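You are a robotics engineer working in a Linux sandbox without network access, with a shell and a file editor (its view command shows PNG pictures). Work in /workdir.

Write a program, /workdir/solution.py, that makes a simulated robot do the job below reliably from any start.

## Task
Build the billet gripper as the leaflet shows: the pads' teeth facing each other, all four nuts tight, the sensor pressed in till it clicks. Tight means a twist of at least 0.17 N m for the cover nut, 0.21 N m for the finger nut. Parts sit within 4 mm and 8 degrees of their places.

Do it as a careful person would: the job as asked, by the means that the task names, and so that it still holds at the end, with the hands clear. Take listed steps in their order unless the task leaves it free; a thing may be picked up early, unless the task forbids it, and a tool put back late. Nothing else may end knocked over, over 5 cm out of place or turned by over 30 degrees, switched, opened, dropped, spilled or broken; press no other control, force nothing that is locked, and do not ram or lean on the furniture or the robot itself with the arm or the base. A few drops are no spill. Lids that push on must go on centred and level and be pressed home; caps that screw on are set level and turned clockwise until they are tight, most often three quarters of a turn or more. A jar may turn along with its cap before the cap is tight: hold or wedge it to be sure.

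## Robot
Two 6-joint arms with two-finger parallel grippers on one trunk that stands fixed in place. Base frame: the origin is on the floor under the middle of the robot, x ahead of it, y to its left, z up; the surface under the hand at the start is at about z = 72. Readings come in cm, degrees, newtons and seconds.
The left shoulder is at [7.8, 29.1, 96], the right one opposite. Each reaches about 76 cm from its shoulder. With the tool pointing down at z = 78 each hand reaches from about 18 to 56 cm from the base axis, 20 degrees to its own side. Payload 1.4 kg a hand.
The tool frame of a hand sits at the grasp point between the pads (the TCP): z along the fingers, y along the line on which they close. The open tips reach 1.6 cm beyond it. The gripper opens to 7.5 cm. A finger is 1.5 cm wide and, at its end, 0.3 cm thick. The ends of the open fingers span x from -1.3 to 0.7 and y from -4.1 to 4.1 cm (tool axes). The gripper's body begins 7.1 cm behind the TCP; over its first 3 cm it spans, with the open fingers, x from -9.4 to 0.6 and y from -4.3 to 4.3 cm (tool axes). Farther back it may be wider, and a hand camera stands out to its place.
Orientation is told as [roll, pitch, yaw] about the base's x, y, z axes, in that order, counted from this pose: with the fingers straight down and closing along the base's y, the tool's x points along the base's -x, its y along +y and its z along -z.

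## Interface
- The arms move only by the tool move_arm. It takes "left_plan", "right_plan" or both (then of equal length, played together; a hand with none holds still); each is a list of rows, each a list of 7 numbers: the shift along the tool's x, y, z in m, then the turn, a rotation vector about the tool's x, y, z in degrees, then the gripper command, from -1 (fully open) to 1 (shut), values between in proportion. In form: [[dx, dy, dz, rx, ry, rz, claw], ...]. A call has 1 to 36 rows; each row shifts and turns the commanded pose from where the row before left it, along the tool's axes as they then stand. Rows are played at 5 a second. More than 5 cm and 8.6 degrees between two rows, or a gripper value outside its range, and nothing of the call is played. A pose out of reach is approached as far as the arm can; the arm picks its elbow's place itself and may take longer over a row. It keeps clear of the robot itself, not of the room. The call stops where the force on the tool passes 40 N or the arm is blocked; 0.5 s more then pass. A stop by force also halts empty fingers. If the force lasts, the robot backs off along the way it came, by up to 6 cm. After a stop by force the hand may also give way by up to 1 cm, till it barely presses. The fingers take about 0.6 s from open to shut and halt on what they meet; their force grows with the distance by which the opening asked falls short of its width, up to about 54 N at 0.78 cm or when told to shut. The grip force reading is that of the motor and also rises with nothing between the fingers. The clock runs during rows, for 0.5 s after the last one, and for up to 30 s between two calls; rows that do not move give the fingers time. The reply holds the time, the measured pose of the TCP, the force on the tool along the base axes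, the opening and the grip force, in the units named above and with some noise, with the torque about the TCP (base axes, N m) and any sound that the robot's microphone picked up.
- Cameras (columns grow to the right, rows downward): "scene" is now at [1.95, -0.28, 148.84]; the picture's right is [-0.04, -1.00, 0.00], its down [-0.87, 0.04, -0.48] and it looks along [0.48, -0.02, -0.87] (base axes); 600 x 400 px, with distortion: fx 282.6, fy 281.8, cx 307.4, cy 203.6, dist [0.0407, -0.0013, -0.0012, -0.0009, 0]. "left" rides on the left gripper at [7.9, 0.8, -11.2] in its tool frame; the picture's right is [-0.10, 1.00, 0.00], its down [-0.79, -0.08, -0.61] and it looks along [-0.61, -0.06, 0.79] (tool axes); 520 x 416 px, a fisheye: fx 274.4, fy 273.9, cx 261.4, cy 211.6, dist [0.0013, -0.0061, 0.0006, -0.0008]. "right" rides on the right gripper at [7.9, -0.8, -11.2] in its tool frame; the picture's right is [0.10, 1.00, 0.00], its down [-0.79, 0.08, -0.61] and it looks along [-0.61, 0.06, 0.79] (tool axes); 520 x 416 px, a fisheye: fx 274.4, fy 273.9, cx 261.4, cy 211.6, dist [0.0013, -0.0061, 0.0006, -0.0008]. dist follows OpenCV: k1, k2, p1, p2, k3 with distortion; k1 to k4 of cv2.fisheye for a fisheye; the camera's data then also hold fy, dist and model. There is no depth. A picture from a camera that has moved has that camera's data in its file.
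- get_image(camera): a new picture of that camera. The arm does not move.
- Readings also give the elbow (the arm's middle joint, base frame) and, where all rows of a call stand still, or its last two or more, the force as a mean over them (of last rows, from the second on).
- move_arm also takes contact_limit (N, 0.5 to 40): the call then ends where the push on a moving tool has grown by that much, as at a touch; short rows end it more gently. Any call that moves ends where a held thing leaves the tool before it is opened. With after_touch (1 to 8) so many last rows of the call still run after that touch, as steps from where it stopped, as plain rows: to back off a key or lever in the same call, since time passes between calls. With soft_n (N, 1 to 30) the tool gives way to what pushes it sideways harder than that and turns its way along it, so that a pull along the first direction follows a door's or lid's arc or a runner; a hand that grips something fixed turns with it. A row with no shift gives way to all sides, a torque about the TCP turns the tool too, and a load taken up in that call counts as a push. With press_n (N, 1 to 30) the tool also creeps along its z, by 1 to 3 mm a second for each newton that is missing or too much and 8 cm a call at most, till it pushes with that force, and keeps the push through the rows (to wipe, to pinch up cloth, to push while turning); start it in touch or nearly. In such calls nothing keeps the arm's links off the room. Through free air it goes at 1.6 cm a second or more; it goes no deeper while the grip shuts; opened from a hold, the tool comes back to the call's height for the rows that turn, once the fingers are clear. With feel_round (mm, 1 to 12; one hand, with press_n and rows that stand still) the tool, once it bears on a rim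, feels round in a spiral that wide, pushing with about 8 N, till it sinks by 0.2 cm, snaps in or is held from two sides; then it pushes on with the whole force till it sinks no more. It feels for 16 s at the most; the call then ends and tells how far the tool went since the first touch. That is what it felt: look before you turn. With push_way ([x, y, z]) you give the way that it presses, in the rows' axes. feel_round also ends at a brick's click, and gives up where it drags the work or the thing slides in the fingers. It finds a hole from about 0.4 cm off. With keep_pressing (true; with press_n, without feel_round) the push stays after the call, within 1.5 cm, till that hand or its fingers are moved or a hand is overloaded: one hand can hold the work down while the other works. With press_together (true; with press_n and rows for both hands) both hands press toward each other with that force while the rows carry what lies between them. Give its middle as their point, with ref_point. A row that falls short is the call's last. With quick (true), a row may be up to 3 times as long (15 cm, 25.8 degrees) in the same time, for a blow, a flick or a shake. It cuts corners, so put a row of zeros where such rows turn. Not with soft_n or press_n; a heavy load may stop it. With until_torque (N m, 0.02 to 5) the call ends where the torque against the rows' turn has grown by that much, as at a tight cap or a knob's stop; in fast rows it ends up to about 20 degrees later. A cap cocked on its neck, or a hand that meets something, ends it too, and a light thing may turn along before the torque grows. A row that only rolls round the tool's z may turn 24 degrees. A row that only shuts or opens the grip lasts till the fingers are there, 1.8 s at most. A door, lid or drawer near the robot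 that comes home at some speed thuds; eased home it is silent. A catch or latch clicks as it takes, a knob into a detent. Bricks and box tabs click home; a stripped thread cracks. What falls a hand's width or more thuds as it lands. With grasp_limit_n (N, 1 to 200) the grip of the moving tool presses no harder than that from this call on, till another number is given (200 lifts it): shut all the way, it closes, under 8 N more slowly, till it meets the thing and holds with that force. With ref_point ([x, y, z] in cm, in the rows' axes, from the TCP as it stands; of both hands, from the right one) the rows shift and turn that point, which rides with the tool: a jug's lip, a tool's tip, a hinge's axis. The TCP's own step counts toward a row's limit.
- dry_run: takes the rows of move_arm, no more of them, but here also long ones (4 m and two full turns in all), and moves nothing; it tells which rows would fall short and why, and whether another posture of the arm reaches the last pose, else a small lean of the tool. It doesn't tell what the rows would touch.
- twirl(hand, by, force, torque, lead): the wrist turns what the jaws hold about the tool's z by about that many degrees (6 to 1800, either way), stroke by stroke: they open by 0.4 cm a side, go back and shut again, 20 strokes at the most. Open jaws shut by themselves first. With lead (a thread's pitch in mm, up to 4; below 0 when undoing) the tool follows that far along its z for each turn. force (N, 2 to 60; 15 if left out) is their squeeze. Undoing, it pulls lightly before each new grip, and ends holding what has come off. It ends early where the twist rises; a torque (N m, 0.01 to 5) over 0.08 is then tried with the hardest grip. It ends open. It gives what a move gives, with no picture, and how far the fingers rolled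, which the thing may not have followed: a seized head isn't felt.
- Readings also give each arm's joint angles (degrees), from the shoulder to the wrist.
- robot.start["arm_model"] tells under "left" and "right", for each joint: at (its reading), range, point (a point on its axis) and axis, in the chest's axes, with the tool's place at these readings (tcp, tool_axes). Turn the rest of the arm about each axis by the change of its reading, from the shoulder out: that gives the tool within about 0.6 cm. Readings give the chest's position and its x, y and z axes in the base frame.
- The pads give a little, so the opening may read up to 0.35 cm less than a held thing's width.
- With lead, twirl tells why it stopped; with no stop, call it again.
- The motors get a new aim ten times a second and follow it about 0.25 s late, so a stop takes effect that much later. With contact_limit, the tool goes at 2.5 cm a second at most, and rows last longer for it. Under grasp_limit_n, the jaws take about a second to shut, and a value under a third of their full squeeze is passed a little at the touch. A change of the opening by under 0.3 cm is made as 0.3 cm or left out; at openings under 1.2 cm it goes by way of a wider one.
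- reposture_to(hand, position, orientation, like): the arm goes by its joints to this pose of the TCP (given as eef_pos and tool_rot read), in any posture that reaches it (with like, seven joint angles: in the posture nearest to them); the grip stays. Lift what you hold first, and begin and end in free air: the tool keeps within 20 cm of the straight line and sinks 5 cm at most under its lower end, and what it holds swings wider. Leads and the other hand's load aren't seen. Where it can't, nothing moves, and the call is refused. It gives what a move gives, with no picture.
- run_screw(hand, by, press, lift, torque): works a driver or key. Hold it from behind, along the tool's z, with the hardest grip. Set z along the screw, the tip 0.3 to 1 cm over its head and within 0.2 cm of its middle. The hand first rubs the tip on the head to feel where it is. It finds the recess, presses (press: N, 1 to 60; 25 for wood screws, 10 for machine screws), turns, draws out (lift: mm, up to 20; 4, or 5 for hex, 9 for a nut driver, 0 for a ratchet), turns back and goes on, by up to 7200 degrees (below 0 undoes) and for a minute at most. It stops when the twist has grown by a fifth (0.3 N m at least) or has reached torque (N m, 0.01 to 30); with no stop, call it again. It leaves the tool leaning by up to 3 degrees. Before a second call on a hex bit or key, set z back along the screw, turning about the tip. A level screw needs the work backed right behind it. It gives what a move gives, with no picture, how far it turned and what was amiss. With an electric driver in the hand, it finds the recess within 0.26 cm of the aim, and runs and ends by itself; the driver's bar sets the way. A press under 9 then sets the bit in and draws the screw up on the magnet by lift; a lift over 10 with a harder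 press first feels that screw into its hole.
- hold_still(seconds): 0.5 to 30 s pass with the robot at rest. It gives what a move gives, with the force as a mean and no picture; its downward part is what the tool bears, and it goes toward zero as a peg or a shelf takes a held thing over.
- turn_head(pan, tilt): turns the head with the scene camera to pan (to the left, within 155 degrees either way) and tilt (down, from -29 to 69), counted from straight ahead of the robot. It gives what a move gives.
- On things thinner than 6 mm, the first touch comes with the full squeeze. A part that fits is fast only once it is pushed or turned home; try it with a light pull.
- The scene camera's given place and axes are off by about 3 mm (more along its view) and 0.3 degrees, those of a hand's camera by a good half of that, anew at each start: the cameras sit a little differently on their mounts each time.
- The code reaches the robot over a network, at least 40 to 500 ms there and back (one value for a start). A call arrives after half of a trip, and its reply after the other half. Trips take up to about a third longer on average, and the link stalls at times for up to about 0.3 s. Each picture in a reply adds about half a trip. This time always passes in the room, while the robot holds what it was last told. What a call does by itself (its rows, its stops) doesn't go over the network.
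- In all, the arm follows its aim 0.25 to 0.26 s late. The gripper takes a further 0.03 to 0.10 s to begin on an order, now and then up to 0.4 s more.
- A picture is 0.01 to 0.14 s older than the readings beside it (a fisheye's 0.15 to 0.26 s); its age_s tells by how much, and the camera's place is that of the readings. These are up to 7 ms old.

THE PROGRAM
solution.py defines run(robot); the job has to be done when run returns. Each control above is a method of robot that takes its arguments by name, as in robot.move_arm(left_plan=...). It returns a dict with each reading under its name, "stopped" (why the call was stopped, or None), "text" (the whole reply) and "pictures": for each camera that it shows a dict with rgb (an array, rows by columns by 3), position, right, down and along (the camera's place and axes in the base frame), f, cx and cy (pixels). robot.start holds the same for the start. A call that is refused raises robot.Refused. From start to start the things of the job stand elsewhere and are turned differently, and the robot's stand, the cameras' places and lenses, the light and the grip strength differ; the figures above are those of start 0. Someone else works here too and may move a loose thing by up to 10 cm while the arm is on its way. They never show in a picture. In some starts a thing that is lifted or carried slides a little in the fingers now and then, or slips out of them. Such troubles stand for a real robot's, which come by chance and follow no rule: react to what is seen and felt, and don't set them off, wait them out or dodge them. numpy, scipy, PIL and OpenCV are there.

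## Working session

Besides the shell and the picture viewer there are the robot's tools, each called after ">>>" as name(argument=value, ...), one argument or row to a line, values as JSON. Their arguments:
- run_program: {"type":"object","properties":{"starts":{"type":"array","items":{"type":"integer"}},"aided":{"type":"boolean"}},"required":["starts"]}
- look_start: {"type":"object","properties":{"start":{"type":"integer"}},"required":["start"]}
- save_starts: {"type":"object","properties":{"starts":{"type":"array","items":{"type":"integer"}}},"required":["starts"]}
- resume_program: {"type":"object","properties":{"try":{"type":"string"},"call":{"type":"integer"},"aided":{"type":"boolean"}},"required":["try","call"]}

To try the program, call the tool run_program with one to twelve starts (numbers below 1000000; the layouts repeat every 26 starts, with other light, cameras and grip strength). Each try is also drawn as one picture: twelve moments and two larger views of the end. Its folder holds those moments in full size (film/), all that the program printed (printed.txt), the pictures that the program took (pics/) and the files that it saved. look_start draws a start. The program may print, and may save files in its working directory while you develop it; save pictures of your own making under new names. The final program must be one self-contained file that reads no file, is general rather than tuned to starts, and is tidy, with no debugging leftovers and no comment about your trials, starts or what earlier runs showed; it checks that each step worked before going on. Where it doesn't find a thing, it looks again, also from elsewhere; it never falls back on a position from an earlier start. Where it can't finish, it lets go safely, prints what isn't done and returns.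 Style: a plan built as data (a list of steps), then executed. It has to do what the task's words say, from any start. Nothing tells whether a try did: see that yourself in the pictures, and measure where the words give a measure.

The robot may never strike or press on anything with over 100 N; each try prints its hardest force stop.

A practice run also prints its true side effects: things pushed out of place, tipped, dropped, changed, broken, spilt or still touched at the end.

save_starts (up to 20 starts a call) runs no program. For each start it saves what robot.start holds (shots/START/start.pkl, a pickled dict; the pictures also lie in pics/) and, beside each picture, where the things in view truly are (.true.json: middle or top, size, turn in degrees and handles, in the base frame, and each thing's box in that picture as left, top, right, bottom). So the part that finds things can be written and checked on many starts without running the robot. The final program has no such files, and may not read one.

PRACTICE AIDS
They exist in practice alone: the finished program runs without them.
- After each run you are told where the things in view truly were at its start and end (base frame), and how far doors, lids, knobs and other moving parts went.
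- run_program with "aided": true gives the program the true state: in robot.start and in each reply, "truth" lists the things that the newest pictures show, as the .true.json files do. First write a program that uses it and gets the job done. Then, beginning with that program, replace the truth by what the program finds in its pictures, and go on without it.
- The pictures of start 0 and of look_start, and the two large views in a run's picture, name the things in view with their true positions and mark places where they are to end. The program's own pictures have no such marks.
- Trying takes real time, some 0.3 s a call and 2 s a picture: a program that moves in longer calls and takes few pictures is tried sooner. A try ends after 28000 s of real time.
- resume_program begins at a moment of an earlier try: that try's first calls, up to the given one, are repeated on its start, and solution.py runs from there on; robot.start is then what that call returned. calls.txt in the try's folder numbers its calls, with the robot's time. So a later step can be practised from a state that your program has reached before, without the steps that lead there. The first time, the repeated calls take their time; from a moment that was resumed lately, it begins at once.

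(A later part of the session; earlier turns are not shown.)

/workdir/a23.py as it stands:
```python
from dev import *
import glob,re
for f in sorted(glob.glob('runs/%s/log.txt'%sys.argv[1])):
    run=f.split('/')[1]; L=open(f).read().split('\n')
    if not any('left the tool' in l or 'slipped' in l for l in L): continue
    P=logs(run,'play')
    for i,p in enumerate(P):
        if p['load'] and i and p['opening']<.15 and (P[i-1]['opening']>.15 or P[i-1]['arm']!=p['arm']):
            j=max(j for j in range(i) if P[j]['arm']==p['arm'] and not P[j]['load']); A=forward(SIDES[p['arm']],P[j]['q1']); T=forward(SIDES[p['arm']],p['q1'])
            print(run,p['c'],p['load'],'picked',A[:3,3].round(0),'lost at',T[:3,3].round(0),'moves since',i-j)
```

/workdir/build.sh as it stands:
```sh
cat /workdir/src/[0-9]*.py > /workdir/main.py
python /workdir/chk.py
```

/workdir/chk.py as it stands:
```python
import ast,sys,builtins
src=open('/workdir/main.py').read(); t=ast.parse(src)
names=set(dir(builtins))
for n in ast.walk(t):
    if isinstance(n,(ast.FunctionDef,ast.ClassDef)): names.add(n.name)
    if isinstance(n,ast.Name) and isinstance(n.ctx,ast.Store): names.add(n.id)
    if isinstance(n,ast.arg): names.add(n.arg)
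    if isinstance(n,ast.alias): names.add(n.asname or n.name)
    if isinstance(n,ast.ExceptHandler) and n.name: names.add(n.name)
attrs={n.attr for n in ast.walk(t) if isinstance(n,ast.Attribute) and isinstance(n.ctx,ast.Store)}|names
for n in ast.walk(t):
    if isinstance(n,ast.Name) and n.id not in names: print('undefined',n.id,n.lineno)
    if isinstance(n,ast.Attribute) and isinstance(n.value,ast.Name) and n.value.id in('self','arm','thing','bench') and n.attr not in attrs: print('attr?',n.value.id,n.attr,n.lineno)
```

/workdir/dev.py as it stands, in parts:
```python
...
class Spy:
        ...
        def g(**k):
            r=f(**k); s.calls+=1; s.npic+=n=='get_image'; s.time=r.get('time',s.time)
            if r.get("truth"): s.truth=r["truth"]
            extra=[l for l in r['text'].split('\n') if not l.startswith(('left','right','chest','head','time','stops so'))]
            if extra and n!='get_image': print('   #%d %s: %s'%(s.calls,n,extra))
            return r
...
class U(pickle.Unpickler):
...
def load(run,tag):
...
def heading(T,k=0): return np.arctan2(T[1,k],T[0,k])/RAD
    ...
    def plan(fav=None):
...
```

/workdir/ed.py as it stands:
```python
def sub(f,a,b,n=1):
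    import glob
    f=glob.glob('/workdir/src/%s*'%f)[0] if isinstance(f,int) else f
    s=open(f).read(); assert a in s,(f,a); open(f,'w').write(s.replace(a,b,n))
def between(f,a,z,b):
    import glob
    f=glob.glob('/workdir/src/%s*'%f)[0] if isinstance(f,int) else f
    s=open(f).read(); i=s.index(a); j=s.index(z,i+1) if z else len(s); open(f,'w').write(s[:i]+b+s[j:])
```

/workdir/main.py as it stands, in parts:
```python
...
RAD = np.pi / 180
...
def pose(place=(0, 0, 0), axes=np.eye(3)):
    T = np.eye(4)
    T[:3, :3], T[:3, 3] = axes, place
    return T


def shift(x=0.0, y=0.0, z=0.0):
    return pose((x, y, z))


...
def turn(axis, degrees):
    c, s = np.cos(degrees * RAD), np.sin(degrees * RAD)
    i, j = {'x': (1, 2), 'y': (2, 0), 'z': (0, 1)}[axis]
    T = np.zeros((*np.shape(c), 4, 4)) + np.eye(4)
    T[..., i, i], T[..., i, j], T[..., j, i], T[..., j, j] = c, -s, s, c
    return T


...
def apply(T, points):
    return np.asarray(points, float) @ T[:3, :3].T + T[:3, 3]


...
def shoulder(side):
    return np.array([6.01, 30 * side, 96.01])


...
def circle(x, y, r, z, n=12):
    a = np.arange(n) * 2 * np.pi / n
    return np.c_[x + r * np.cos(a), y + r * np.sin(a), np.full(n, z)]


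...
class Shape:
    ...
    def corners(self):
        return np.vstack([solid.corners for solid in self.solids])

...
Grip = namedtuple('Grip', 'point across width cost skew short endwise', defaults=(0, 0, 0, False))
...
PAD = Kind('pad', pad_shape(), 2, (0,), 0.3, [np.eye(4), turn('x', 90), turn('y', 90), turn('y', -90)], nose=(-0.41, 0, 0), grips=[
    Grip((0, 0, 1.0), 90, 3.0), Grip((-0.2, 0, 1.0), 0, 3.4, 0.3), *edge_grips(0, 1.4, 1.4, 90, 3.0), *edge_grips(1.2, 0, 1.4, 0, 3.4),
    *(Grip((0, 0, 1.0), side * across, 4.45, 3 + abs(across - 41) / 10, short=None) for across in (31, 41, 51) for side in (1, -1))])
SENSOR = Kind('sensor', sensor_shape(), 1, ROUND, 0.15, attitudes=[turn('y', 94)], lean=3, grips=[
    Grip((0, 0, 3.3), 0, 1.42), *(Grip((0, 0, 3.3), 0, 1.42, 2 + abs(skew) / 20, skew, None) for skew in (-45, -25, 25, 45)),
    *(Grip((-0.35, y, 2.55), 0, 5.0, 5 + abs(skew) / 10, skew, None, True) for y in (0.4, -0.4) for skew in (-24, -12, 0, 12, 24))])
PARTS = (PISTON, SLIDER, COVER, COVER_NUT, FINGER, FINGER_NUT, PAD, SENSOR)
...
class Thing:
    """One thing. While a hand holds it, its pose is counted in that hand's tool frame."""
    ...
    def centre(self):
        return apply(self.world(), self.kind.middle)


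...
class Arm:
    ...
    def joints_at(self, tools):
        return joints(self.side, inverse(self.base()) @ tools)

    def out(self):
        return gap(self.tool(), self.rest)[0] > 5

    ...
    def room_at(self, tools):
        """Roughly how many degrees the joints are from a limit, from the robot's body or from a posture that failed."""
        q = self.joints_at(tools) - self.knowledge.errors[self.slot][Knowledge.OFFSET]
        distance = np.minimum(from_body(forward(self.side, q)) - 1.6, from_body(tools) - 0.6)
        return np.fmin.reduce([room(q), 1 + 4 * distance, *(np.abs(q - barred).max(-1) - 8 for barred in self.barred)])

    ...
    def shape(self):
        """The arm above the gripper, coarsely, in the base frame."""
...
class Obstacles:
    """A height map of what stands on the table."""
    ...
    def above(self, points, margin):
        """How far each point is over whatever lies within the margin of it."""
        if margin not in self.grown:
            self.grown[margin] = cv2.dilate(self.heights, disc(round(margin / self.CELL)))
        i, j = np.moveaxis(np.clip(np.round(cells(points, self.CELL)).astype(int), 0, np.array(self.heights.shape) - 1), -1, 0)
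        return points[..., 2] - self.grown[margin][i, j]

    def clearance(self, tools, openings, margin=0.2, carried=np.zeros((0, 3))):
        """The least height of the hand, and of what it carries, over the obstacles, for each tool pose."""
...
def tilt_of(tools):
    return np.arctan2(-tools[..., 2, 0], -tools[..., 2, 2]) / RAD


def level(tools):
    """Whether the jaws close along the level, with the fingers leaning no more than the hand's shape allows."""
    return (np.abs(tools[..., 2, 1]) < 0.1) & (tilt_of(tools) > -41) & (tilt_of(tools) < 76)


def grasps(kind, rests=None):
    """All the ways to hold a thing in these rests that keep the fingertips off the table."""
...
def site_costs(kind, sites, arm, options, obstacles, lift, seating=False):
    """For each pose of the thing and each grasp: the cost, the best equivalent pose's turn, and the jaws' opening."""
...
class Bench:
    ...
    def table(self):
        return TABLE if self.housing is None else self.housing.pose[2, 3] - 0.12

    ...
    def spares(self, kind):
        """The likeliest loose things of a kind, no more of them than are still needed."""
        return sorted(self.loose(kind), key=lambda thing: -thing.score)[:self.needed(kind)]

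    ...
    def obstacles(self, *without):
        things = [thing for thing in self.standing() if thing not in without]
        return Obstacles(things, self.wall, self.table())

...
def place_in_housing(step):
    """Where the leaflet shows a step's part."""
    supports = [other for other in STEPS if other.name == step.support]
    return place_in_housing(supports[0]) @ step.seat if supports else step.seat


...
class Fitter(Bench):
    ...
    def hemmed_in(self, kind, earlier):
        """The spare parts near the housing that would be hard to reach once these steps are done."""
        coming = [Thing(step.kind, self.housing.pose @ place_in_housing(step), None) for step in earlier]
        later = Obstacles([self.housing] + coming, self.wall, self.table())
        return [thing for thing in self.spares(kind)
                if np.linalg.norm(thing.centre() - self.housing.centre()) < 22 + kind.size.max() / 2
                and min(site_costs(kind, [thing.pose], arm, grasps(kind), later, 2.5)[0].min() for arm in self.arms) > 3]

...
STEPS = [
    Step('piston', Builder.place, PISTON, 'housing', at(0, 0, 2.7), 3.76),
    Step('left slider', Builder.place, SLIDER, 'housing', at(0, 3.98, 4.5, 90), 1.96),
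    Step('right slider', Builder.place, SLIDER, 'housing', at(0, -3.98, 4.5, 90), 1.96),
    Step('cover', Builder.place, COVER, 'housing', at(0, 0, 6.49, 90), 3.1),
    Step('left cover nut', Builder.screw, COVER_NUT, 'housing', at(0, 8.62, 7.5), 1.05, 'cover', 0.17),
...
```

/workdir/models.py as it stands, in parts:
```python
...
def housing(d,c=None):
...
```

>>> run_program(
  starts=[2,3,8,13,29,32,33,20],
  aided=true,
)

```text
start 2: the program ran to its end; ended at 2165 s after 1153 calls; force stops 0; side effects: none; picture: runs/061_start2/film.png
truly, at the start (base frame, cm): wedge piston middle [60.2, 24.7, 75.4], turned -122.0 degrees; cover plate middle [39.0, 44.0, 72.5], turned 175.0 degrees; jaw slider middle [61.2, -0.6, 74.8], turned 127.0 degrees; gripper finger middle [36.5, 26.5, 72.8], turned 140.0 degrees; toothed pad middle [51.2, -8.0, 72.8], turned -100.0 degrees; jaw slider middle [38.3, -25.3, 74.8], turned 48.0 degrees; gripper finger middle [56.8, 37.0, 72.8], turned 106.0 degrees; toothed pad middle [58.5, -28.3, 72.8], turned -116.0 degrees; cover nut middle [62.4, 12.1, 72.7], turned 141.0 degrees; finger nut middle [35.1, -14.8, 72.7], turned 116.0 degrees; cover nut middle [37.7, 17.7, 72.7], turned 149.0 degrees; finger nut middle [40.3, 0.6, 72.7], turned -36.0 degrees; jaw sensor middle [44.0, -14.4, 72.8], turned -147.0 degrees; short billet middle [39.8, -47.5, 73.6], turned -87.0 degrees; short billet middle [39.8, -56.0, 73.6], turned -94.0 degrees; short billet middle [52.8, -47.5, 73.6], turned 88.0 degrees
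truly, at the end (base frame, cm): wedge piston middle [50.8, 9.0, 78.2], turned -148.0 degrees; cover plate middle [50.9, 9.0, 79.1], turned 90.0 degrees; jaw slider middle [50.8, 5.0, 79.4], turned 90.0 degrees; gripper finger middle [46.9, 12.9, 80.4], turned -90.0 degrees; toothed pad middle [43.1, 5.5, 80.9], turned 88.0 degrees; jaw slider middle [50.8, 13.0, 79.4], turned 91.0 degrees; gripper finger middle [46.8, 5.0, 80.4], turned -91.0 degrees; toothed pad middle [43.2, 12.5, 80.9], turned -92.0 degrees; cover nut middle [50.8, 0.4, 80.3], turned 167.0 degrees; finger nut middle [50.7, 13.0, 81.9], turned -172.0 degrees; cover nut middle [50.8, 17.6, 80.3], turned -158.0 degrees; finger nut middle [50.7, 5.0, 81.9], turned -59.0 degrees; jaw sensor middle [46.7, 0.8, 78.8], turned 103.0 degrees; short billet middle [39.8, -56.0, 73.6], turned -94.0 degrees; short billet middle [39.8, -47.5, 73.6], turned -87.0 degrees; short billet middle [52.8, -56.0, 73.6], turned -92.0 degrees
Trouble: the left hand was stopped on its way: stopped in row 7 (left hand): the held thing left the tool; the
Trouble: the right hand was stopped: stopped in row 7 (right hand): the held thing left the tool; the commande
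OFF: left finger nut [-0.2  0.   0.1]; right finger nut [-0.2 -0.   0.1] | cpu 147 real 1147 MB 311

start 3: the program ran to its end; ended at 2584 s after 1292 calls; force stops 0; side effects: none; picture: runs/061_start3/film.png
truly, at the start (base frame, cm): wedge piston middle [45.3, 18.2, 75.4], turned 107.0 degrees; cover plate middle [57.9, 32.5, 72.5], turned -64.0 degrees; jaw slider middle [71.9, -1.2, 74.8], turned 99.0 degrees; gripper finger middle [37.8, 22.4, 72.8], turned -34.0 degrees; toothed pad middle [64.5, -33.0, 72.8], turned -13.0 degrees; jaw slider middle [70.6, -16.5, 74.8], turned 92.0 degrees; gripper finger middle [67.5, 13.3, 72.8], turned 31.0 degrees; toothed pad middle [55.2, -13.2, 72.8], turned 101.0 degrees; cover nut middle [38.1, 2.1, 72.7], turned 152.0 degrees; finger nut middle [34.1, -21.4, 72.7], turned -177.0 degrees; cover nut middle [47.7, -17.5, 72.7], turned -34.0 degrees; finger nut middle [44.6, -26.3, 72.7], turned 42.0 degrees; jaw sensor middle [44.6, -2.0, 72.8], turned -144.0 degrees; short billet middle [44.8, -52.5, 73.6], turned -87.0 degrees; short billet middle [44.8, -61.0, 73.6], turned -94.0 degrees; short billet middle [57.8, -52.5, 73.6], turned 88.0 degrees
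truly, at the end (base frame, cm): wedge piston middle [55.9, 4.0, 78.2], turned 92.0 degrees; cover plate middle [55.8, 4.1, 79.1], turned -90.0 degrees; jaw slider middle [55.8, 7.9, 79.4], turned 89.0 degrees; gripper finger middle [51.8, 7.9, 80.4], turned -91.0 degrees; toothed pad middle [48.2, 0.5, 80.9], turned 89.0 degrees; jaw slider middle [55.8, 0.0, 79.4], turned 89.0 degrees; gripper finger middle [51.8, 0.1, 80.4], turned -91.0 degrees; toothed pad middle [48.1, 7.6, 80.9], turned -91.0 degrees; cover nut middle [55.8, 12.6, 80.3], turned 179.0 degrees; finger nut middle [55.7, 7.9, 81.9], turned -135.0 degrees; cover nut middle [55.8, -4.6, 80.3], turned -28.0 degrees; finger nut middle [55.7, 0.0, 81.9], turned 60.0 degrees; jaw sensor middle [51.7, -4.2, 78.8], turned 101.0 degrees; short billet middle [44.8, -52.5, 73.6], turned -87.0 degrees; short billet middle [44.8, -61.0, 73.6], turned -94.0 degrees; short billet middle [57.8, -52.5, 73.6], turned 88.0 degrees

OFF: left finger nut [-0.1 -0.2  0.1] | cpu 147 real 1282 MB 339

start 8: the program ran to its end; ended at 2284 s after 1131 calls; force stops 0; side effects: none; picture: runs/061_start8/film.png
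truly, at the start (base frame, cm): wedge piston middle [44.9, 16.3, 75.4], turned -136.0 degrees; cover plate middle [60.7, 52.6, 72.5], turned -89.0 degrees; jaw slider middle [61.9, -15.4, 74.8], turned 58.0 degrees; gripper finger middle [50.7, 50.2, 72.8], turned 13.0 degrees; toothed pad middle [43.2, 0.3, 72.8], turned -119.0 degrees; jaw slider middle [62.6, -22.0, 74.8], turned -148.0 degrees; gripper finger middle [42.8, 34.2, 72.8], turned -165.0 degrees; toothed pad middle [55.3, -12.4, 72.8], turned 29.0 degrees; cover nut middle [68.2, -1.4, 72.7], turned -164.0 degrees; finger nut middle [36.4, -6.8, 72.7], turned 14.0 degrees; cover nut middle [66.6, 22.7, 72.7], turned 149.0 degrees; finger nut middle [46.3, -14.5, 72.7], turned -152.0 degrees; jaw sensor middle [37.6, -16.9, 72.8], turned 50.0 degrees; short billet middle [44.8, -42.5, 73.6], turned -87.0 degrees; short billet middle [44.8, -51.0, 73.6], turned -94.0 degrees; short billet middle [57.8, -42.5, 73.6], turned 88.0 degrees
truly, at the end (base frame, cm): wedge piston middle [55.8, 14.0, 78.2], turned -133.0 degrees; cover plate middle [55.8, 14.0, 79.1], turned -90.0 degrees; gripper finger middle [51.8, 10.0, 80.4], turned -91.0 degrees; toothed pad middle [48.1, 17.6, 80.9], turned -93.0 degrees; jaw slider middle [55.8, 17.9, 79.4], turned -89.0 degrees; gripper finger middle [51.8, 17.9, 80.4], turned -91.0 degrees; toothed pad middle [48.2, 10.5, 80.9], turned 89.0 degrees; cover nut middle [55.8, 5.4, 80.3], turned -167.0 degrees; finger nut middle [55.7, 17.9, 81.9], turned 62.0 degrees; cover nut middle [55.8, 22.6, 80.3], turned 160.0 degrees; finger nut middle [55.7, 10.0, 81.9], turned -124.0 degrees; jaw sensor middle [51.7, 5.8, 78.8], turned 108.0 degrees; short billet middle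 [44.8, -51.0, 73.6], turned -94.0 degrees; short billet middle [44.8, -42.5, 73.6], turned -87.0 degrees; short billet middle [57.8, -51.0, 73.6], turned -92.0 degrees
Trouble: the left hand was stopped on its way: stopped in row 8 (left hand): the held thing left the tool; the
Trouble: the left hand was stopped: stopped in row 7 (left hand): the held thing left the tool; the commanded 
OFF: right slider [0.  7.9 0.1] | cpu 122 real 1146 MB 347

start 13: the program ran to its end; ended at 1916 s after 1016 calls; force stops 0; side effects: none; picture: runs/061_start13/film.png
truly, at the start (base frame, cm): wedge piston middle [43.7, 28.4, 75.4], turned -3.0 degrees; cover plate middle [48.7, 50.3, 72.5], turned -65.0 degrees; jaw slider middle [57.4, -14.0, 74.8], turned 21.0 degrees; gripper finger middle [35.1, 12.5, 72.8], turned 73.0 degrees; toothed pad middle [34.7, -11.3, 72.8], turned -45.0 degrees; jaw slider middle [62.1, -26.2, 74.8], turned 46.0 degrees; gripper finger middle [36.7, 35.2, 72.8], turned 164.0 degrees; toothed pad middle [40.3, -18.6, 72.8], turned -34.0 degrees; cover nut middle [38.1, -29.4, 72.7], turned 89.0 degrees; finger nut middle [38.4, -4.3, 72.7], turned -40.0 degrees; cover nut middle [28.0, -20.2, 72.7], turned -166.0 degrees; finger nut middle [29.5, -25.8, 72.7], turned 69.0 degrees; jaw sensor middle [45.7, -4.3, 72.8], turned 3.0 degrees
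truly, at the end (base frame, cm): wedge piston middle [50.8, 14.0, 78.2], turned -18.0 degrees; cover plate middle [50.8, 14.0, 79.1], turned 90.0 degrees; jaw slider middle [50.8, 18.1, 79.4], turned 89.0 degrees; gripper finger middle [46.8, 10.2, 80.4], turned -90.0 degrees; toothed pad middle [43.1, 17.7, 80.9], turned -92.0 degrees; jaw slider middle [50.8, 10.2, 79.4], turned 89.0 degrees; gripper finger middle [46.8, 18.1, 80.4], turned -91.0 degrees; toothed pad middle [43.2, 10.5, 80.9], turned 90.0 degrees; cover nut middle [50.8, 5.4, 80.3], turned 107.0 degrees; finger nut middle [50.7, 18.1, 81.9], turned 14.0 degrees; cover nut middle [50.8, 22.6, 80.3], turned -94.0 degrees; finger nut middle [50.7, 10.2, 81.9], turned 112.0 degrees; jaw sensor middle [46.7, 5.8, 78.8], turned 106.0 degrees; short billet middle [39.8, -51.0, 73.6], turned -94.0 degrees; short billet middle [39.8, -42.5, 73.6], turned -87.0 degrees; short billet middle [52.8, -51.0, 73.6], turned -92.0 degrees

OFF: right finger nut [-0.1  0.2  0.1] | cpu 122 real 1018 MB 340

start 29: the program ran to its end; ended at 2363 s after 1313 calls; force stops 0; side effects: none; picture: runs/061_start29/film.png
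truly, at the start (base frame, cm): wedge piston middle [45.3, 18.2, 75.4], turned 107.0 degrees; cover plate middle [57.9, 32.5, 72.5], turned -64.0 degrees; jaw slider middle [71.9, -1.2, 74.8], turned 99.0 degrees; gripper finger middle [37.8, 22.4, 72.8], turned -34.0 degrees; toothed pad middle [64.5, -33.0, 72.8], turned -13.0 degrees; jaw slider middle [70.6, -16.5, 74.8], turned 92.0 degrees; gripper finger middle [67.5, 13.3, 72.8], turned 31.0 degrees; toothed pad middle [55.2, -13.2, 72.8], turned 101.0 degrees; cover nut middle [38.1, 2.1, 72.7], turned 152.0 degrees; finger nut middle [34.1, -21.4, 72.7], turned -177.0 degrees; cover nut middle [47.7, -17.5, 72.7], turned -34.0 degrees; finger nut middle [44.6, -26.3, 72.7], turned 42.0 degrees; jaw sensor middle [44.6, -2.0, 72.8], turned -144.0 degrees; short billet middle [44.8, -52.5, 73.6], turned -87.0 degrees; short billet middle [44.8, -61.0, 73.6], turned -94.0 degrees; short billet middle [57.8, -52.5, 73.6], turned 88.0 degrees
truly, at the end (base frame, cm): wedge piston middle [55.9, 4.0, 78.2], turned 93.0 degrees; cover plate middle [55.8, 3.9, 79.1], turned -90.0 degrees; jaw slider middle [55.8, 8.0, 79.4], turned 89.0 degrees; gripper finger middle [51.8, 8.0, 80.4], turned -90.0 degrees; toothed pad middle [48.1, 0.5, 80.9], turned 89.0 degrees; gripper finger middle [51.8, 0.0, 80.4], turned -90.0 degrees; toothed pad middle [48.1, 7.6, 80.9], turned -91.0 degrees; cover nut middle [55.8, 12.6, 80.3], turned 170.0 degrees; finger nut middle [55.7, 8.0, 81.9], turned -128.0 degrees; cover nut middle [55.8, -4.6, 80.3], turned -30.0 degrees; finger nut middle [55.7, 0.0, 81.9], turned 60.0 degrees; jaw sensor middle [51.7, -4.2, 78.8], turned 107.0 degrees; short billet middle [44.8,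 -52.5, 73.6], turned -87.0 degrees; short billet middle [44.8, -61.0, 73.6], turned -94.0 degrees; short billet middle [57.8, -52.5, 73.6], turned 88.0 degrees; short billet middle [57.8, -61.0, 73.6], turned -92.0 degrees
Trouble: the left hand was stopped: stopped in row 6 (left hand): the held thing left the tool; the commanded 
OFF:  | cpu 154 real 1235 MB 305

start 32: the program ran to its end; ended at 2117 s after 1090 calls; force stops 0; side effects: none; picture: runs/061_start32/film.png
truly, at the start (base frame, cm): wedge piston middle [29.7, 28.1, 75.4], turned -68.0 degrees; cover plate middle [55.7, 34.0, 72.5], turned 0.0 degrees; jaw slider middle [64.3, 2.8, 74.8], turned 179.0 degrees; gripper finger middle [37.4, 46.5, 72.8], turned -103.0 degrees; toothed pad middle [57.2, -10.6, 72.8], turned 14.0 degrees; jaw slider middle [38.2, -23.3, 74.8], turned 104.0 degrees; gripper finger middle [40.0, 21.6, 72.8], turned 168.0 degrees; toothed pad middle [53.9, -17.3, 72.8], turned 80.0 degrees; cover nut middle [38.8, -13.4, 72.7], turned -64.0 degrees; finger nut middle [29.0, 16.9, 72.7], turned -70.0 degrees; cover nut middle [60.7, -26.9, 72.7], turned 1.0 degrees; finger nut middle [35.4, -5.3, 72.7], turned -33.0 degrees; jaw sensor middle [75.6, -15.6, 72.8], turned -17.0 degrees; short billet middle [39.8, -47.5, 73.6], turned -87.0 degrees; short billet middle [39.8, -56.0, 73.6], turned -94.0 degrees; short billet middle [52.8, -47.5, 73.6], turned 88.0 degrees
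truly, at the end (base frame, cm): wedge piston middle [50.8, 8.9, 78.2], turned -55.0 degrees; cover plate middle [50.7, 9.0, 79.1], turned -90.0 degrees; gripper finger middle [46.8, 13.0, 80.4], turned -91.0 degrees; toothed pad middle [43.1, 5.3, 80.9], turned 90.0 degrees; gripper finger middle [46.8, 5.0, 80.4], turned -89.0 degrees; toothed pad middle [43.1, 12.7, 80.9], turned -92.0 degrees; cover nut middle [50.8, 17.6, 80.3], turned 15.0 degrees; finger nut middle [50.7, 5.2, 81.9], turned -33.0 degrees; cover nut middle [50.8, 0.4, 80.3], turned 29.0 degrees; finger nut middle [50.7, 13.0, 81.9], turned 28.0 degrees; jaw sensor middle [75.6, -15.6, 72.8], turned -17.0 degrees; short billet middle [39.8, -56.0, 73.6], turned -94.0 degrees; short billet middle [39.8, -47.5, 73.6], turned -87.0 degrees; short billet middle [52.8, -56.0, 73.6], turned -92.0 degrees; short billet middle [52.8, -47.5, 73.6], turned 88.0 degrees
Trouble: no sensor is within reach.
Trouble: no sensor is within reach.
Trouble: no sensor is within reach.
Trouble: no sensor is within reach.
Trouble: no sensor is within reach.
Trouble: no sensor is within reach.
Not done: sensor (gave up after 6 tries).
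OFF: left slider unseen; right slider unseen; sensor [ 29.  -16.4  -5.9] | cpu 190 real 1158 MB 311

start 33: the program ran to its end; ended at 1921 s after 1064 calls; force stops 0; side effects: none; picture: runs/061_start33/film.png
truly, at the start (base frame, cm): wedge piston middle [58.7, 17.6, 75.4], turned 70.0 degrees; cover plate middle [66.2, 28.8, 72.5], turned 7.0 degrees; jaw slider middle [28.7, -2.4, 74.8], turned -13.0 degrees; gripper finger middle [32.7, 32.0, 72.8], turned -15.0 degrees; toothed pad middle [64.1, -7.2, 72.8], turned -105.0 degrees; jaw slider middle [37.2, -30.6, 74.8], turned 157.0 degrees; gripper finger middle [39.1, -8.0, 72.8], turned 33.0 degrees; toothed pad middle [59.5, -18.4, 72.8], turned -101.0 degrees; cover nut middle [44.5, -16.7, 72.7], turned 113.0 degrees; finger nut middle [33.4, -37.0, 72.7], turned 146.0 degrees; cover nut middle [51.8, -16.9, 72.7], turned -15.0 degrees; finger nut middle [52.5, -28.8, 72.7], turned -169.0 degrees; jaw sensor middle [37.9, -23.3, 72.8], turned -143.0 degrees
truly, at the end (base frame, cm): wedge piston middle [50.9, -1.1, 78.2], turned 54.0 degrees; cover plate middle [50.9, -1.0, 79.1], turned -90.0 degrees; jaw slider middle [50.8, 2.9, 79.4], turned 90.0 degrees; gripper finger middle [46.9, 2.9, 80.4], turned -90.0 degrees; toothed pad middle [43.1, -4.4, 80.9], turned 88.0 degrees; gripper finger middle [46.8, -4.9, 80.4], turned -91.0 degrees; toothed pad middle [43.1, 2.5, 80.9], turned -92.0 degrees; cover nut middle [50.8, 7.6, 80.3], turned 126.0 degrees; finger nut middle [50.7, -4.9, 81.9], turned -158.0 degrees; cover nut middle [50.8, -9.6, 80.3], turned 2.0 degrees; finger nut middle [50.7, 2.9, 81.9], turned -143.0 degrees; jaw sensor middle [46.7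, -9.2, 78.8], turned 103.0 degrees; short billet middle [39.8, -57.5, 73.6], turned -87.0 degrees; short billet middle [39.8, -66.0, 73.6], turned -94.0 degrees; short billet middle [52.8, -57.5, 73.6], turned 88.0 degrees; short billet middle [52.8, -66.0, 73.6], turned -92.0 degrees

OFF: left finger nut [-0.2 -0.1  0.1]; right finger nut [-0.2  0.1  0.1]; right pad [-0.1  0.2  0. ] | cpu 103 real 1011 MB 310

start 20: the program ran to its end; ended at 2251 s after 1048 calls; force stops 0; side effects: none; picture: runs/061_start20/film.png
truly, at the start (base frame, cm): wedge piston middle [64.4, -6.5, 75.4], turned 73.0 degrees; cover plate middle [66.4, 32.6, 72.5], turned -27.0 degrees; jaw slider middle [35.5, -8.1, 74.8], turned -85.0 degrees; gripper finger middle [36.6, 13.8, 72.8], turned -32.0 degrees; toothed pad middle [51.2, -18.5, 72.8], turned -115.0 degrees; jaw slider middle [65.3, 3.0, 74.8], turned -109.0 degrees; gripper finger middle [62.2, 15.2, 72.8], turned 69.0 degrees; toothed pad middle [42.8, 0.8, 72.8], turned -94.0 degrees; cover nut middle [32.0, 0.4, 72.7], turned -159.0 degrees; finger nut middle [53.0, -27.6, 72.7], turned -178.0 degrees; cover nut middle [41.7, -26.7, 72.7], turned -38.0 degrees; finger nut middle [65.1, -13.3, 72.7], turned 154.0 degrees; jaw sensor middle [32.9, -19.3, 72.8], turned -117.0 degrees
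truly, at the end (base frame, cm): wedge piston middle [50.9, 3.9, 78.2], turned 83.0 degrees; cover plate middle [50.9, 4.0, 79.1], turned -90.0 degrees; gripper finger middle [46.8, 7.9, 80.4], turned -90.0 degrees; toothed pad middle [43.1, 7.6, 80.9], turned -92.0 degrees; jaw slider middle [50.8, 7.9, 79.4], turned -90.0 degrees; gripper finger middle [46.9, 0.0, 80.5], turned -91.0 degrees; toothed pad middle [42.8, 0.8, 72.8], turned -94.0 degrees; cover nut middle [50.8, 12.6, 80.3], turned -102.0 degrees; finger nut middle [50.7, 7.9, 81.9], turned -154.0 degrees; cover nut middle [50.8, -4.6, 80.3], turned 0.0 degrees; finger nut middle [50.8, 0.0, 81.9], turned 175.0 degrees; jaw sensor middle [32.9, -19.3, 72.8], turned -117.0 degrees; short billet middle [39.8, -52.5, 73.6], turned -87.0 degrees; short billet middle [39.8, -61.0, 73.6], turned -94.0 degrees; short billet middle [52.8, -52.5, 73.6], turned 88.0 degrees; short billet middle [52.8, -61.0, 73.6], turned -92.0 degrees
Trouble: the right hand was stopped: stopped in row 7 (right hand): the held thing left the tool; the commande
Trouble: the left hand was stopped on its way: stopped in row 5 (left hand): the held thing left the tool; the
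Trouble: the right hand was stopped: stopped in row 7 (right hand): the held thing left the tool; the commande
Trouble: no pad is within reach.
Trouble: no pad is within reach.
Trouble: no pad is within reach.
Trouble: no pad is within reach.
Trouble: no pad is within reach.
OFF: right slider [-0.1  7.9  0.1]; left finger nut [-0.2 -0.1  0.1]; right pad [-0.1  7.2  0. ]; sensor [-13.9 -15.1  -5.9] | cpu 168 real 1169 MB 275
```

```bash
cd /workdir; python a23.py '061*'; grep -n "stock\|carry\|Trouble\|Done\|saved 0" runs/061_start20/log.txt | cut -c1-700 | sed 's/Grip(point=//; s/endwise=False//' | head -40
```

```text
061_start2 908 pad picked [51. -9. 75.] lost at [51. -6. 85.] moves since 2
061_start2 994 pad picked [51. -6. 74.] lost at [51. -6. 77.] moves since 1
061_start20 79 piston picked [65. -7. 77.] lost at [65. -7. 80.] moves since 1
061_start20 148 slider picked [51. 39. 76.] lost at [52. 38. 83.] moves since 2
061_start20 796 finger nut picked [ 65. -13.  73.] lost at [ 65. -14.  75.] moves since 1
061_start29 738 finger nut picked [ 32. -30.  76.] lost at [ 32. -30.  79.] moves since 1
061_start8 195 cover picked [60. 53. 74.] lost at [63. 47. 80.] moves since 2
061_start8 624 finger picked [50. 54. 74.] lost at [50. 54. 76.] moves since 1
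1:== saved 0 at call 42 time 107.3 real 68
2:stock: housing 1.00 [50.9  4.1 76.3] 0; finger nut 0.86 [ 65.4 -13.5  72.6] 0; finger nut 0.85 [ 53.4 -27.8  72.6] 0; pad 0.84 [43.   0.6 72.7] -91; pad 0.84 [ 51.5 -18.7  72.7] -111; cover 0.83 [66.5 32.3 72.4] 153; cover nut 0.80 [32.1  0.2 72.6] 0; piston 0.80 [64.9 -6.7 75.3] 0; cover nut 0.75 [ 42.  -26.9  72.6] 0; slider 0.74 [35.7 -8.4 74.7] 93; finger 0.73 [36.9 13.5 72.7] -33; finger 0.71 [62.4 14.9 72.7] 69; sensor 0.68 [ 32.9 -19.6  72.7] 156; block 0.61 [ 47.2 -29.3  73. ] -2; slider 0.57 [65.4  2.7 74.7] 78
3:#44 carry slider left 7.06 relay (0, 0, 5.2), across=90, width=0.72, cost=2, skew=0, short=None, ) 45.03 45.0
6:#67 carry piston right 1.7 final (0, 0, 5.4), across=0, width=1.1, cost=0, skew=0, short=0, ) 40.0 40.01
10:Trouble: the right hand was stopped: stopped in row 7 (right hand): the held thing left the tool; the commanded pose is now the measured one.
12:#87 carry piston right 1.72 final (0, 0, 5.4), across=0, width=1.1, cost=0, skew=0, short=0, ) 40.0 40.0
34:Done: piston.
38:#135 carry slider left -0.48 final (0, 0, 3.05), across=90, width=2.74, cost=0, skew=0, short=0, ) 20.0 20.01
42:Trouble: the left hand was stopped on its way: stopped in row 5 (left hand): the held thing left the tool; the commanded pose is now the measured one.
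44:#156 carry slider left -0.48 final (0, 0, 3.05), across=90, width=2.74, cost=0, skew=0, short=0, ) 20.02 20.01
64:Done: left slider.
69:#196 carry slider right 0.72 final (0, 0, 3.05), across=90, width=2.74, cost=0, skew=0, short=0, ) 30.05 30.01
88:Done: right slider.
93:#237 carry cover left 2.37 final (0, 0, 0.9), across=0, width=5.6, cost=0.0, skew=0, short=0, ) 34.98 35.01
107:Done: cover.
111:#277 carry cover nut left -0.69 final (0, 0, 1.05), across=0, width=2.4, cost=0, skew=0, short=0, ) 15.0 15.01
160:Done: left cover nut.
164:#392 carry cover nut right -0.45 final (0, 0, 1.05), across=0, width=2.4, cost=0, skew=0, short=0, ) 25.0 25.01
233:Done: right cover nut.
237:#550 carry finger left 0.11 final (0, 3.96, 0.95), across=90, width=2.78, cost=0, skew=0, short=0, ) 20.06 20.07
251:Done: left finger.
256:#592 carry finger left 4.65 relay (0, 0.2, 0.95), across=90, width=2.16, cost=0, skew=0, short=None, ) 29.99 30.0
259:#616 carry finger right 0.84 final (0, 3.96, 0.95), across=90, width=2.78, cost=0, skew=0, short=0, ) 30.08 30.1
273:Done: right finger.
278:#656 carry finger nut right 1.75 final (0, 0, 1.05), across=0, width=3.2, cost=0, skew=0, short=0, ) 40.0 40.07
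326:Done: left finger nut.
330:#784 carry finger nut right 1.23 final (0, 0, 1.05), across=0, width=3.2, cost=0, skew=0, short=0, ) 40.01 40.09
334:Trouble: the right hand was stopped: stopped in row 7 (right hand): the held thing left the tool; the commanded pose is now the measured one.
336:#805 carry finger nut right 1.03 final (0, 0, 1.05), across=0, width=3.2, cost=0, skew=0, short=0, ) 35.0 35.09
402:Done: right finger nut.
406:#975 carry pad right 1.09 final (0, 0, 1.0), across=90, width=3.0, cost=0, skew=0, short=0, ) 30.01 30.01
420:Done: left pad.
425:Trouble: no pad is within reach.
427:Trouble: no pad is within reach.
429:Trouble: no pad is within reach.
431:Trouble: no pad is within reach.
433:Trouble: no pad is within reach.
435:Trouble: no pad is within reach.
```

```bash
cd /workdir; cat > t31.py <<'E'
from dev import *
main.trace=lambda *a:None
for tag in ('0','1','6','10','11'):
    b=load('061_start20',tag)
    for t in b.spares(PAD):
        coming=[Thing(s.kind,b.housing.pose@place_in_housing(s),None) for s in STEPS[:11]]
        later=Obstacles([b.housing]+coming,b.wall,b.table()); r=[]
        for ob in (later,b.obstacles(t)):
          for a in b.arms:
            G=grasps(PAD); c=site_costs(PAD,[t.pose],a,G,ob,2.5); g=G[c[0][0].argmin()]; r.append('%.1f (w%.1f t%.0f)'%(c[0].min(),g.grip.width,tilt_of(g.tool)))
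        print(tag,t.centre(),round(heading(t.pose)),r)
E
python t31.py
```

```text
0 [42.99  0.56 72.7 ] -91 ['1.6 (w3.0 t50)', '1.7 (w3.0 t50)', '0.7 (w3.0 t35)', '0.7 (w3.0 t35)']
0 [ 51.53 -18.73  72.7 ] -111 ['2.1 (w3.0 t50)', '0.1 (w3.0 t15)', '4.0 (w3.0 t45)', '0.1 (w3.0 t15)']
1 [42.82  0.91 72.67] -91 ['2.0 (w3.0 t50)', '2.1 (w3.0 t50)', '0.4 (w3.0 t30)', '0.5 (w3.0 t30)']
1 [ 51.45 -18.08  72.67] 70 ['1.9 (w3.0 t50)', '0.1 (w3.0 t15)', '2.6 (w3.0 t45)', '0.1 (w3.0 t15)']
6 [42.8   0.79 72.69] -93 ['2.0 (w3.0 t50)', '2.2 (w3.0 t50)', '0.4 (w3.0 t30)', '0.5 (w3.0 t30)']
6 [ 51.47 -18.08  72.69] 69 ['1.9 (w3.0 t50)', '0.1 (w3.0 t15)', '1.9 (w3.0 t50)', '0.1 (w3.0 t15)']
10 [42.81  0.86 72.64] -94 ['2.0 (w3.0 t50)', '2.2 (w3.0 t50)', 'inf (w3.0 t-40)', 'inf (w3.0 t-40)']
10 [ 51.37 -18.5   72.64] -115 ['1.7 (w3.0 t50)', '0.1 (w3.0 t15)', '1.7 (w3.0 t50)', '0.1 (w3.0 t15)']
11 [42.81  0.86 72.64] -94 ['2.0 (w3.0 t50)', '2.2 (w3.0 t50)', 'inf (w3.0 t-40)', 'inf (w3.0 t-40)']
```

```bash
cd /workdir; ls -d runs/*_start6; cat > e1.py <<'E'
from ed import *
sub(7,'''        coming = [Thing(step.kind, self.housing.pose @ place_in_housing(step), None) for step in earlier]
''','''        coming = [Thing(step.kind, pose(off) @ self.housing.pose @ place_in_housing(step), None)
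                  for step in earlier for off in circle(0, 0, 1, 0, 4)]
''')
sub(2,'''    *(Grip((-0.35, y, 2.55)''','''    *(Grip((0, 0, z), 0, width, 6 + abs(skew) / 20, skew, None) for z, width in ((0.4, 1.16), (4.75, 0.9)) for skew in (-40, -20, 0, 20, 40)),
    *(Grip((-0.35, y, 2.55)''')
E
python e1.py; sh build.sh; cat > t32.py <<'E'
from dev import *
import glob
main.trace=lambda *a:None
np.set_printoptions(precision=1,suppress=True,linewidth=200)
def explore(b,t,show=4):
    ob=b.obstacles(t); out=[]; kind=t.kind
    for a in b.arms:
      for g in grasps(kind):
            T=t.pose@g.tool; q=a.joints_at(T)
            if not level(T): continue
            r=min(a.room_at(T),a.room_at(shift(z=2.5)@T)); cl=[ob.clearance(T[None],g.span+s,m)[0] for s,m in ((.9,.2),(.45,0))]
            u=(shoulder(a.side)-T[:3,3])*[1,1,0]; u/=np.linalg.norm(u)
            short=next((d for d in np.arange(-4,4,.25) if a.room_at(pose(u*d)@T)>2),9)
            out.append((short+10*max(0,.05-cl[0]),a.name[0],g.grip[:2],g.grip.skew,'tilt %.0f hd %.0f'%(tilt_of(T),np.arctan2(-T[1,0],-T[0,0])/RAD),'short',short,'room %.1f'%r,'clear',np.array(cl),q.round()))
    for o in sorted(out,key=lambda o:o[0])[:show]: print('   %.2f'%o[0],*o[1:])
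if __name__=='__main__':
  for run in ['061_start32']+[r.split('/')[1] for r in glob.glob('runs/04*_start6')+glob.glob('runs/05*_start6')]:
    tag=sorted(int(f.split('_')[-1][:-4]) for f in glob.glob('runs/%s/state_[0-9]*.pkl'%run))
    if not tag: continue
    b=load(run,str(tag[-1])); t=b.spares(SENSOR)[0]; a=b.arms[1]; print(run,tag[-1],t.centre(),heading(t.pose,2),'base',b.knowledge.errors[a.slot][30:33],'offsets',b.knowledge.errors[a.slot][:6]); explore(b,t)
    c=b.plan(t,STEPS[12]); print(c and (c.cost,c.grasp.grip,tilt_of(c.source.tool)))
E
python t32.py
```

```text
runs/041_start6
runs/053_start6
061_start32 12 [ 75.8 -14.9  72.7] 66.58475988239513 base [-0.6 -0.1 -0.3] offsets [ 0.1  0.4 -0.4 -1.  -0.3 -1.5]
   1.25 r ((-0.35, 0.4, 2.55), 0) 24 tilt 55 hd 6 short 1.25 room -90.0 clear [0.1 0.1] [ 16.  nan  nan  nan 104.   6.]
   1.50 r ((0, 0, 0.4), 0) -40 tilt 51 hd 27 short 1.5 room -90.0 clear [0.2 0.2] [  8.  nan  nan  nan  76. -12.]
   1.75 r ((-0.35, -0.4, 2.55), 0) 24 tilt 55 hd 6 short 1.75 room -90.0 clear [0.1 0.1] [ 15.  nan  nan  nan 104.   6.]
   2.50 r ((-0.35, 0.4, 2.55), 0) 12 tilt 55 hd -6 short 2.5 room -90.0 clear [0.1 0.1] [ 18.  nan  nan  nan 115.  15.]
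None
041_start6 12 [ 75.7 -13.6  72.9] -101.1454572550716 base [0. 0. 0.] offsets [ 1.8 -0.1 -0.4 -1.   0.1 -1.9]
   0.00 r ((-0.35, -0.4, 2.55), 0) 24 tilt 55 hd 7 short 0.0 room 4.1 clear [0.2 0.2] [13. 92. 21. 12. 87.  3.]
   0.25 r ((-0.35, -0.4, 2.55), 0) 12 tilt 55 hd -5 short 0.25 room -90.0 clear [0.2 0.2] [15. nan nan nan 99. 11.]
   0.75 r ((-0.35, 0.4, 2.55), 0) 24 tilt 55 hd 7 short 0.75 room -90.0 clear [0.2 0.2] [12. nan nan nan 87.  3.]
   1.00 r ((-0.35, 0.4, 2.55), 0) 12 tilt 55 hd -5 short 1.0 room -90.0 clear [0.2 0.2] [15. nan nan nan 99. 11.]
(np.float64(23.17426756143271), Grip(point=(-0.35, -0.4, 2.55), across=0, width=5.0, cost=7.4, skew=24, short=None, endwise=True), np.float64(55.00000000000002))
053_start6 12 [ 75.8 -15.3  72.8] 63.6341761386787 base [-0.7 -0.1 -0.2] offsets [ 0.1  0.3 -0.4 -1.1 -0.3 -1.5]
   1.25 r ((0, 0, 0.4), 0) -40 tilt 51 hd 24 short 1.25 room -90.0 clear [0.2 0.2] [  8.  nan  nan  nan  78. -10.]
   1.50 r ((-0.35, 0.4, 2.55), 0) 24 tilt 55 hd 3 short 1.5 room -90.0 clear [0.1 0.1] [ 16.  nan  nan  nan 107.   8.]
   2.00 r ((-0.35, -0.4, 2.55), 0) 24 tilt 55 hd 3 short 2.0 room -90.0 clear [0.1 0.1] [ 15.  nan  nan  nan 106.   8.]
   2.50 r ((0, 0, 3.3), 0) -45 tilt 51 hd 19 short 2.5 room -90.0 clear [0.1 0.1] [11. nan nan nan 84. -4.]
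None
```

```bash
cd /workdir; cat > t33.py <<'E'
from dev import *
main.trace=lambda *a:None
rng=np.random.default_rng(0)
for run in ('061_start2','061_start3'):
  for k in (1,5,7,9,11,12):
    b=load(run,str(k)); step=STEPS[k]; kind=step.kind; t=b.spares(kind)[0]; H=b.housing.pose
    ob=Obstacles([x for x in b.knowledge.things if x.fitted],b.wall,b.table()); G=grasps(kind); res={}
    low=Obstacles([b.housing],[],b.table())
    while sum(map(len,res.values()))<50:
        p=rng.uniform((-12,-18),(11,18)); T=H@shift(*p); T=shift(*T[:2,3],b.table())@turn('z',rng.uniform(0,360))@kind.rests[0]
        pts=apply(T,kind.shape.corners()); h=pts[:,2]-low.above(pts,0)-b.table()
        if h.max()>1: continue
        if h.max()>.3:
            c=apply(T,kind.middle)[None]
            if c[0,2]-low.above(c,0)[0]-b.table()<.3: continue
            T=shift(z=h.max())@T; zone='plate'
        else: zone='near' if (pts[:,2]-low.above(pts,2)-b.table()).max()>.3 else 'off'
        res.setdefault(zone,[]).append(np.isfinite(min(site_costs(kind,[T],a,G,ob,2.5)[0].min() for a in b.arms)))
    print(run,kind.name,{z:'%d/%d'%(sum(v),len(v)) for z,v in sorted(res.items())})
E
time python t33.py
```

```text
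061_start2 slider {'near': '21/21', 'off': '26/26', 'plate': '3/3'}
061_start2 cover nut {'near': '17/17', 'off': '27/27', 'plate': '4/6'}
061_start2 finger {'near': '35/36', 'off': '12/12', 'plate': '1/2'}
061_start2 finger nut {'near': '18/22', 'off': '23/23', 'plate': '4/5'}
061_start2 pad {'near': '10/15', 'off': '32/32', 'plate': '0/3'}
061_start2 sensor {'near': '23/25', 'off': '20/21', 'plate': '2/4'}
061_start3 slider {'near': '28/28', 'off': '19/19', 'plate': '3/3'}
061_start3 cover nut {'near': '7/9', 'off': '34/36', 'plate': '2/5'}
061_start3 finger {'near': '26/27', 'off': '17/17', 'plate': '4/6'}
061_start3 finger nut {'near': '17/21', 'off': '23/23', 'plate': '4/6'}
061_start3 pad {'near': '15/21', 'off': '24/26', 'plate': '2/3'}
061_start3 sensor {'near': '13/16', 'off': '26/29', 'plate': '1/5'}
real	0m48.184s
user	0m46.895s
sys	0m1.447s
```

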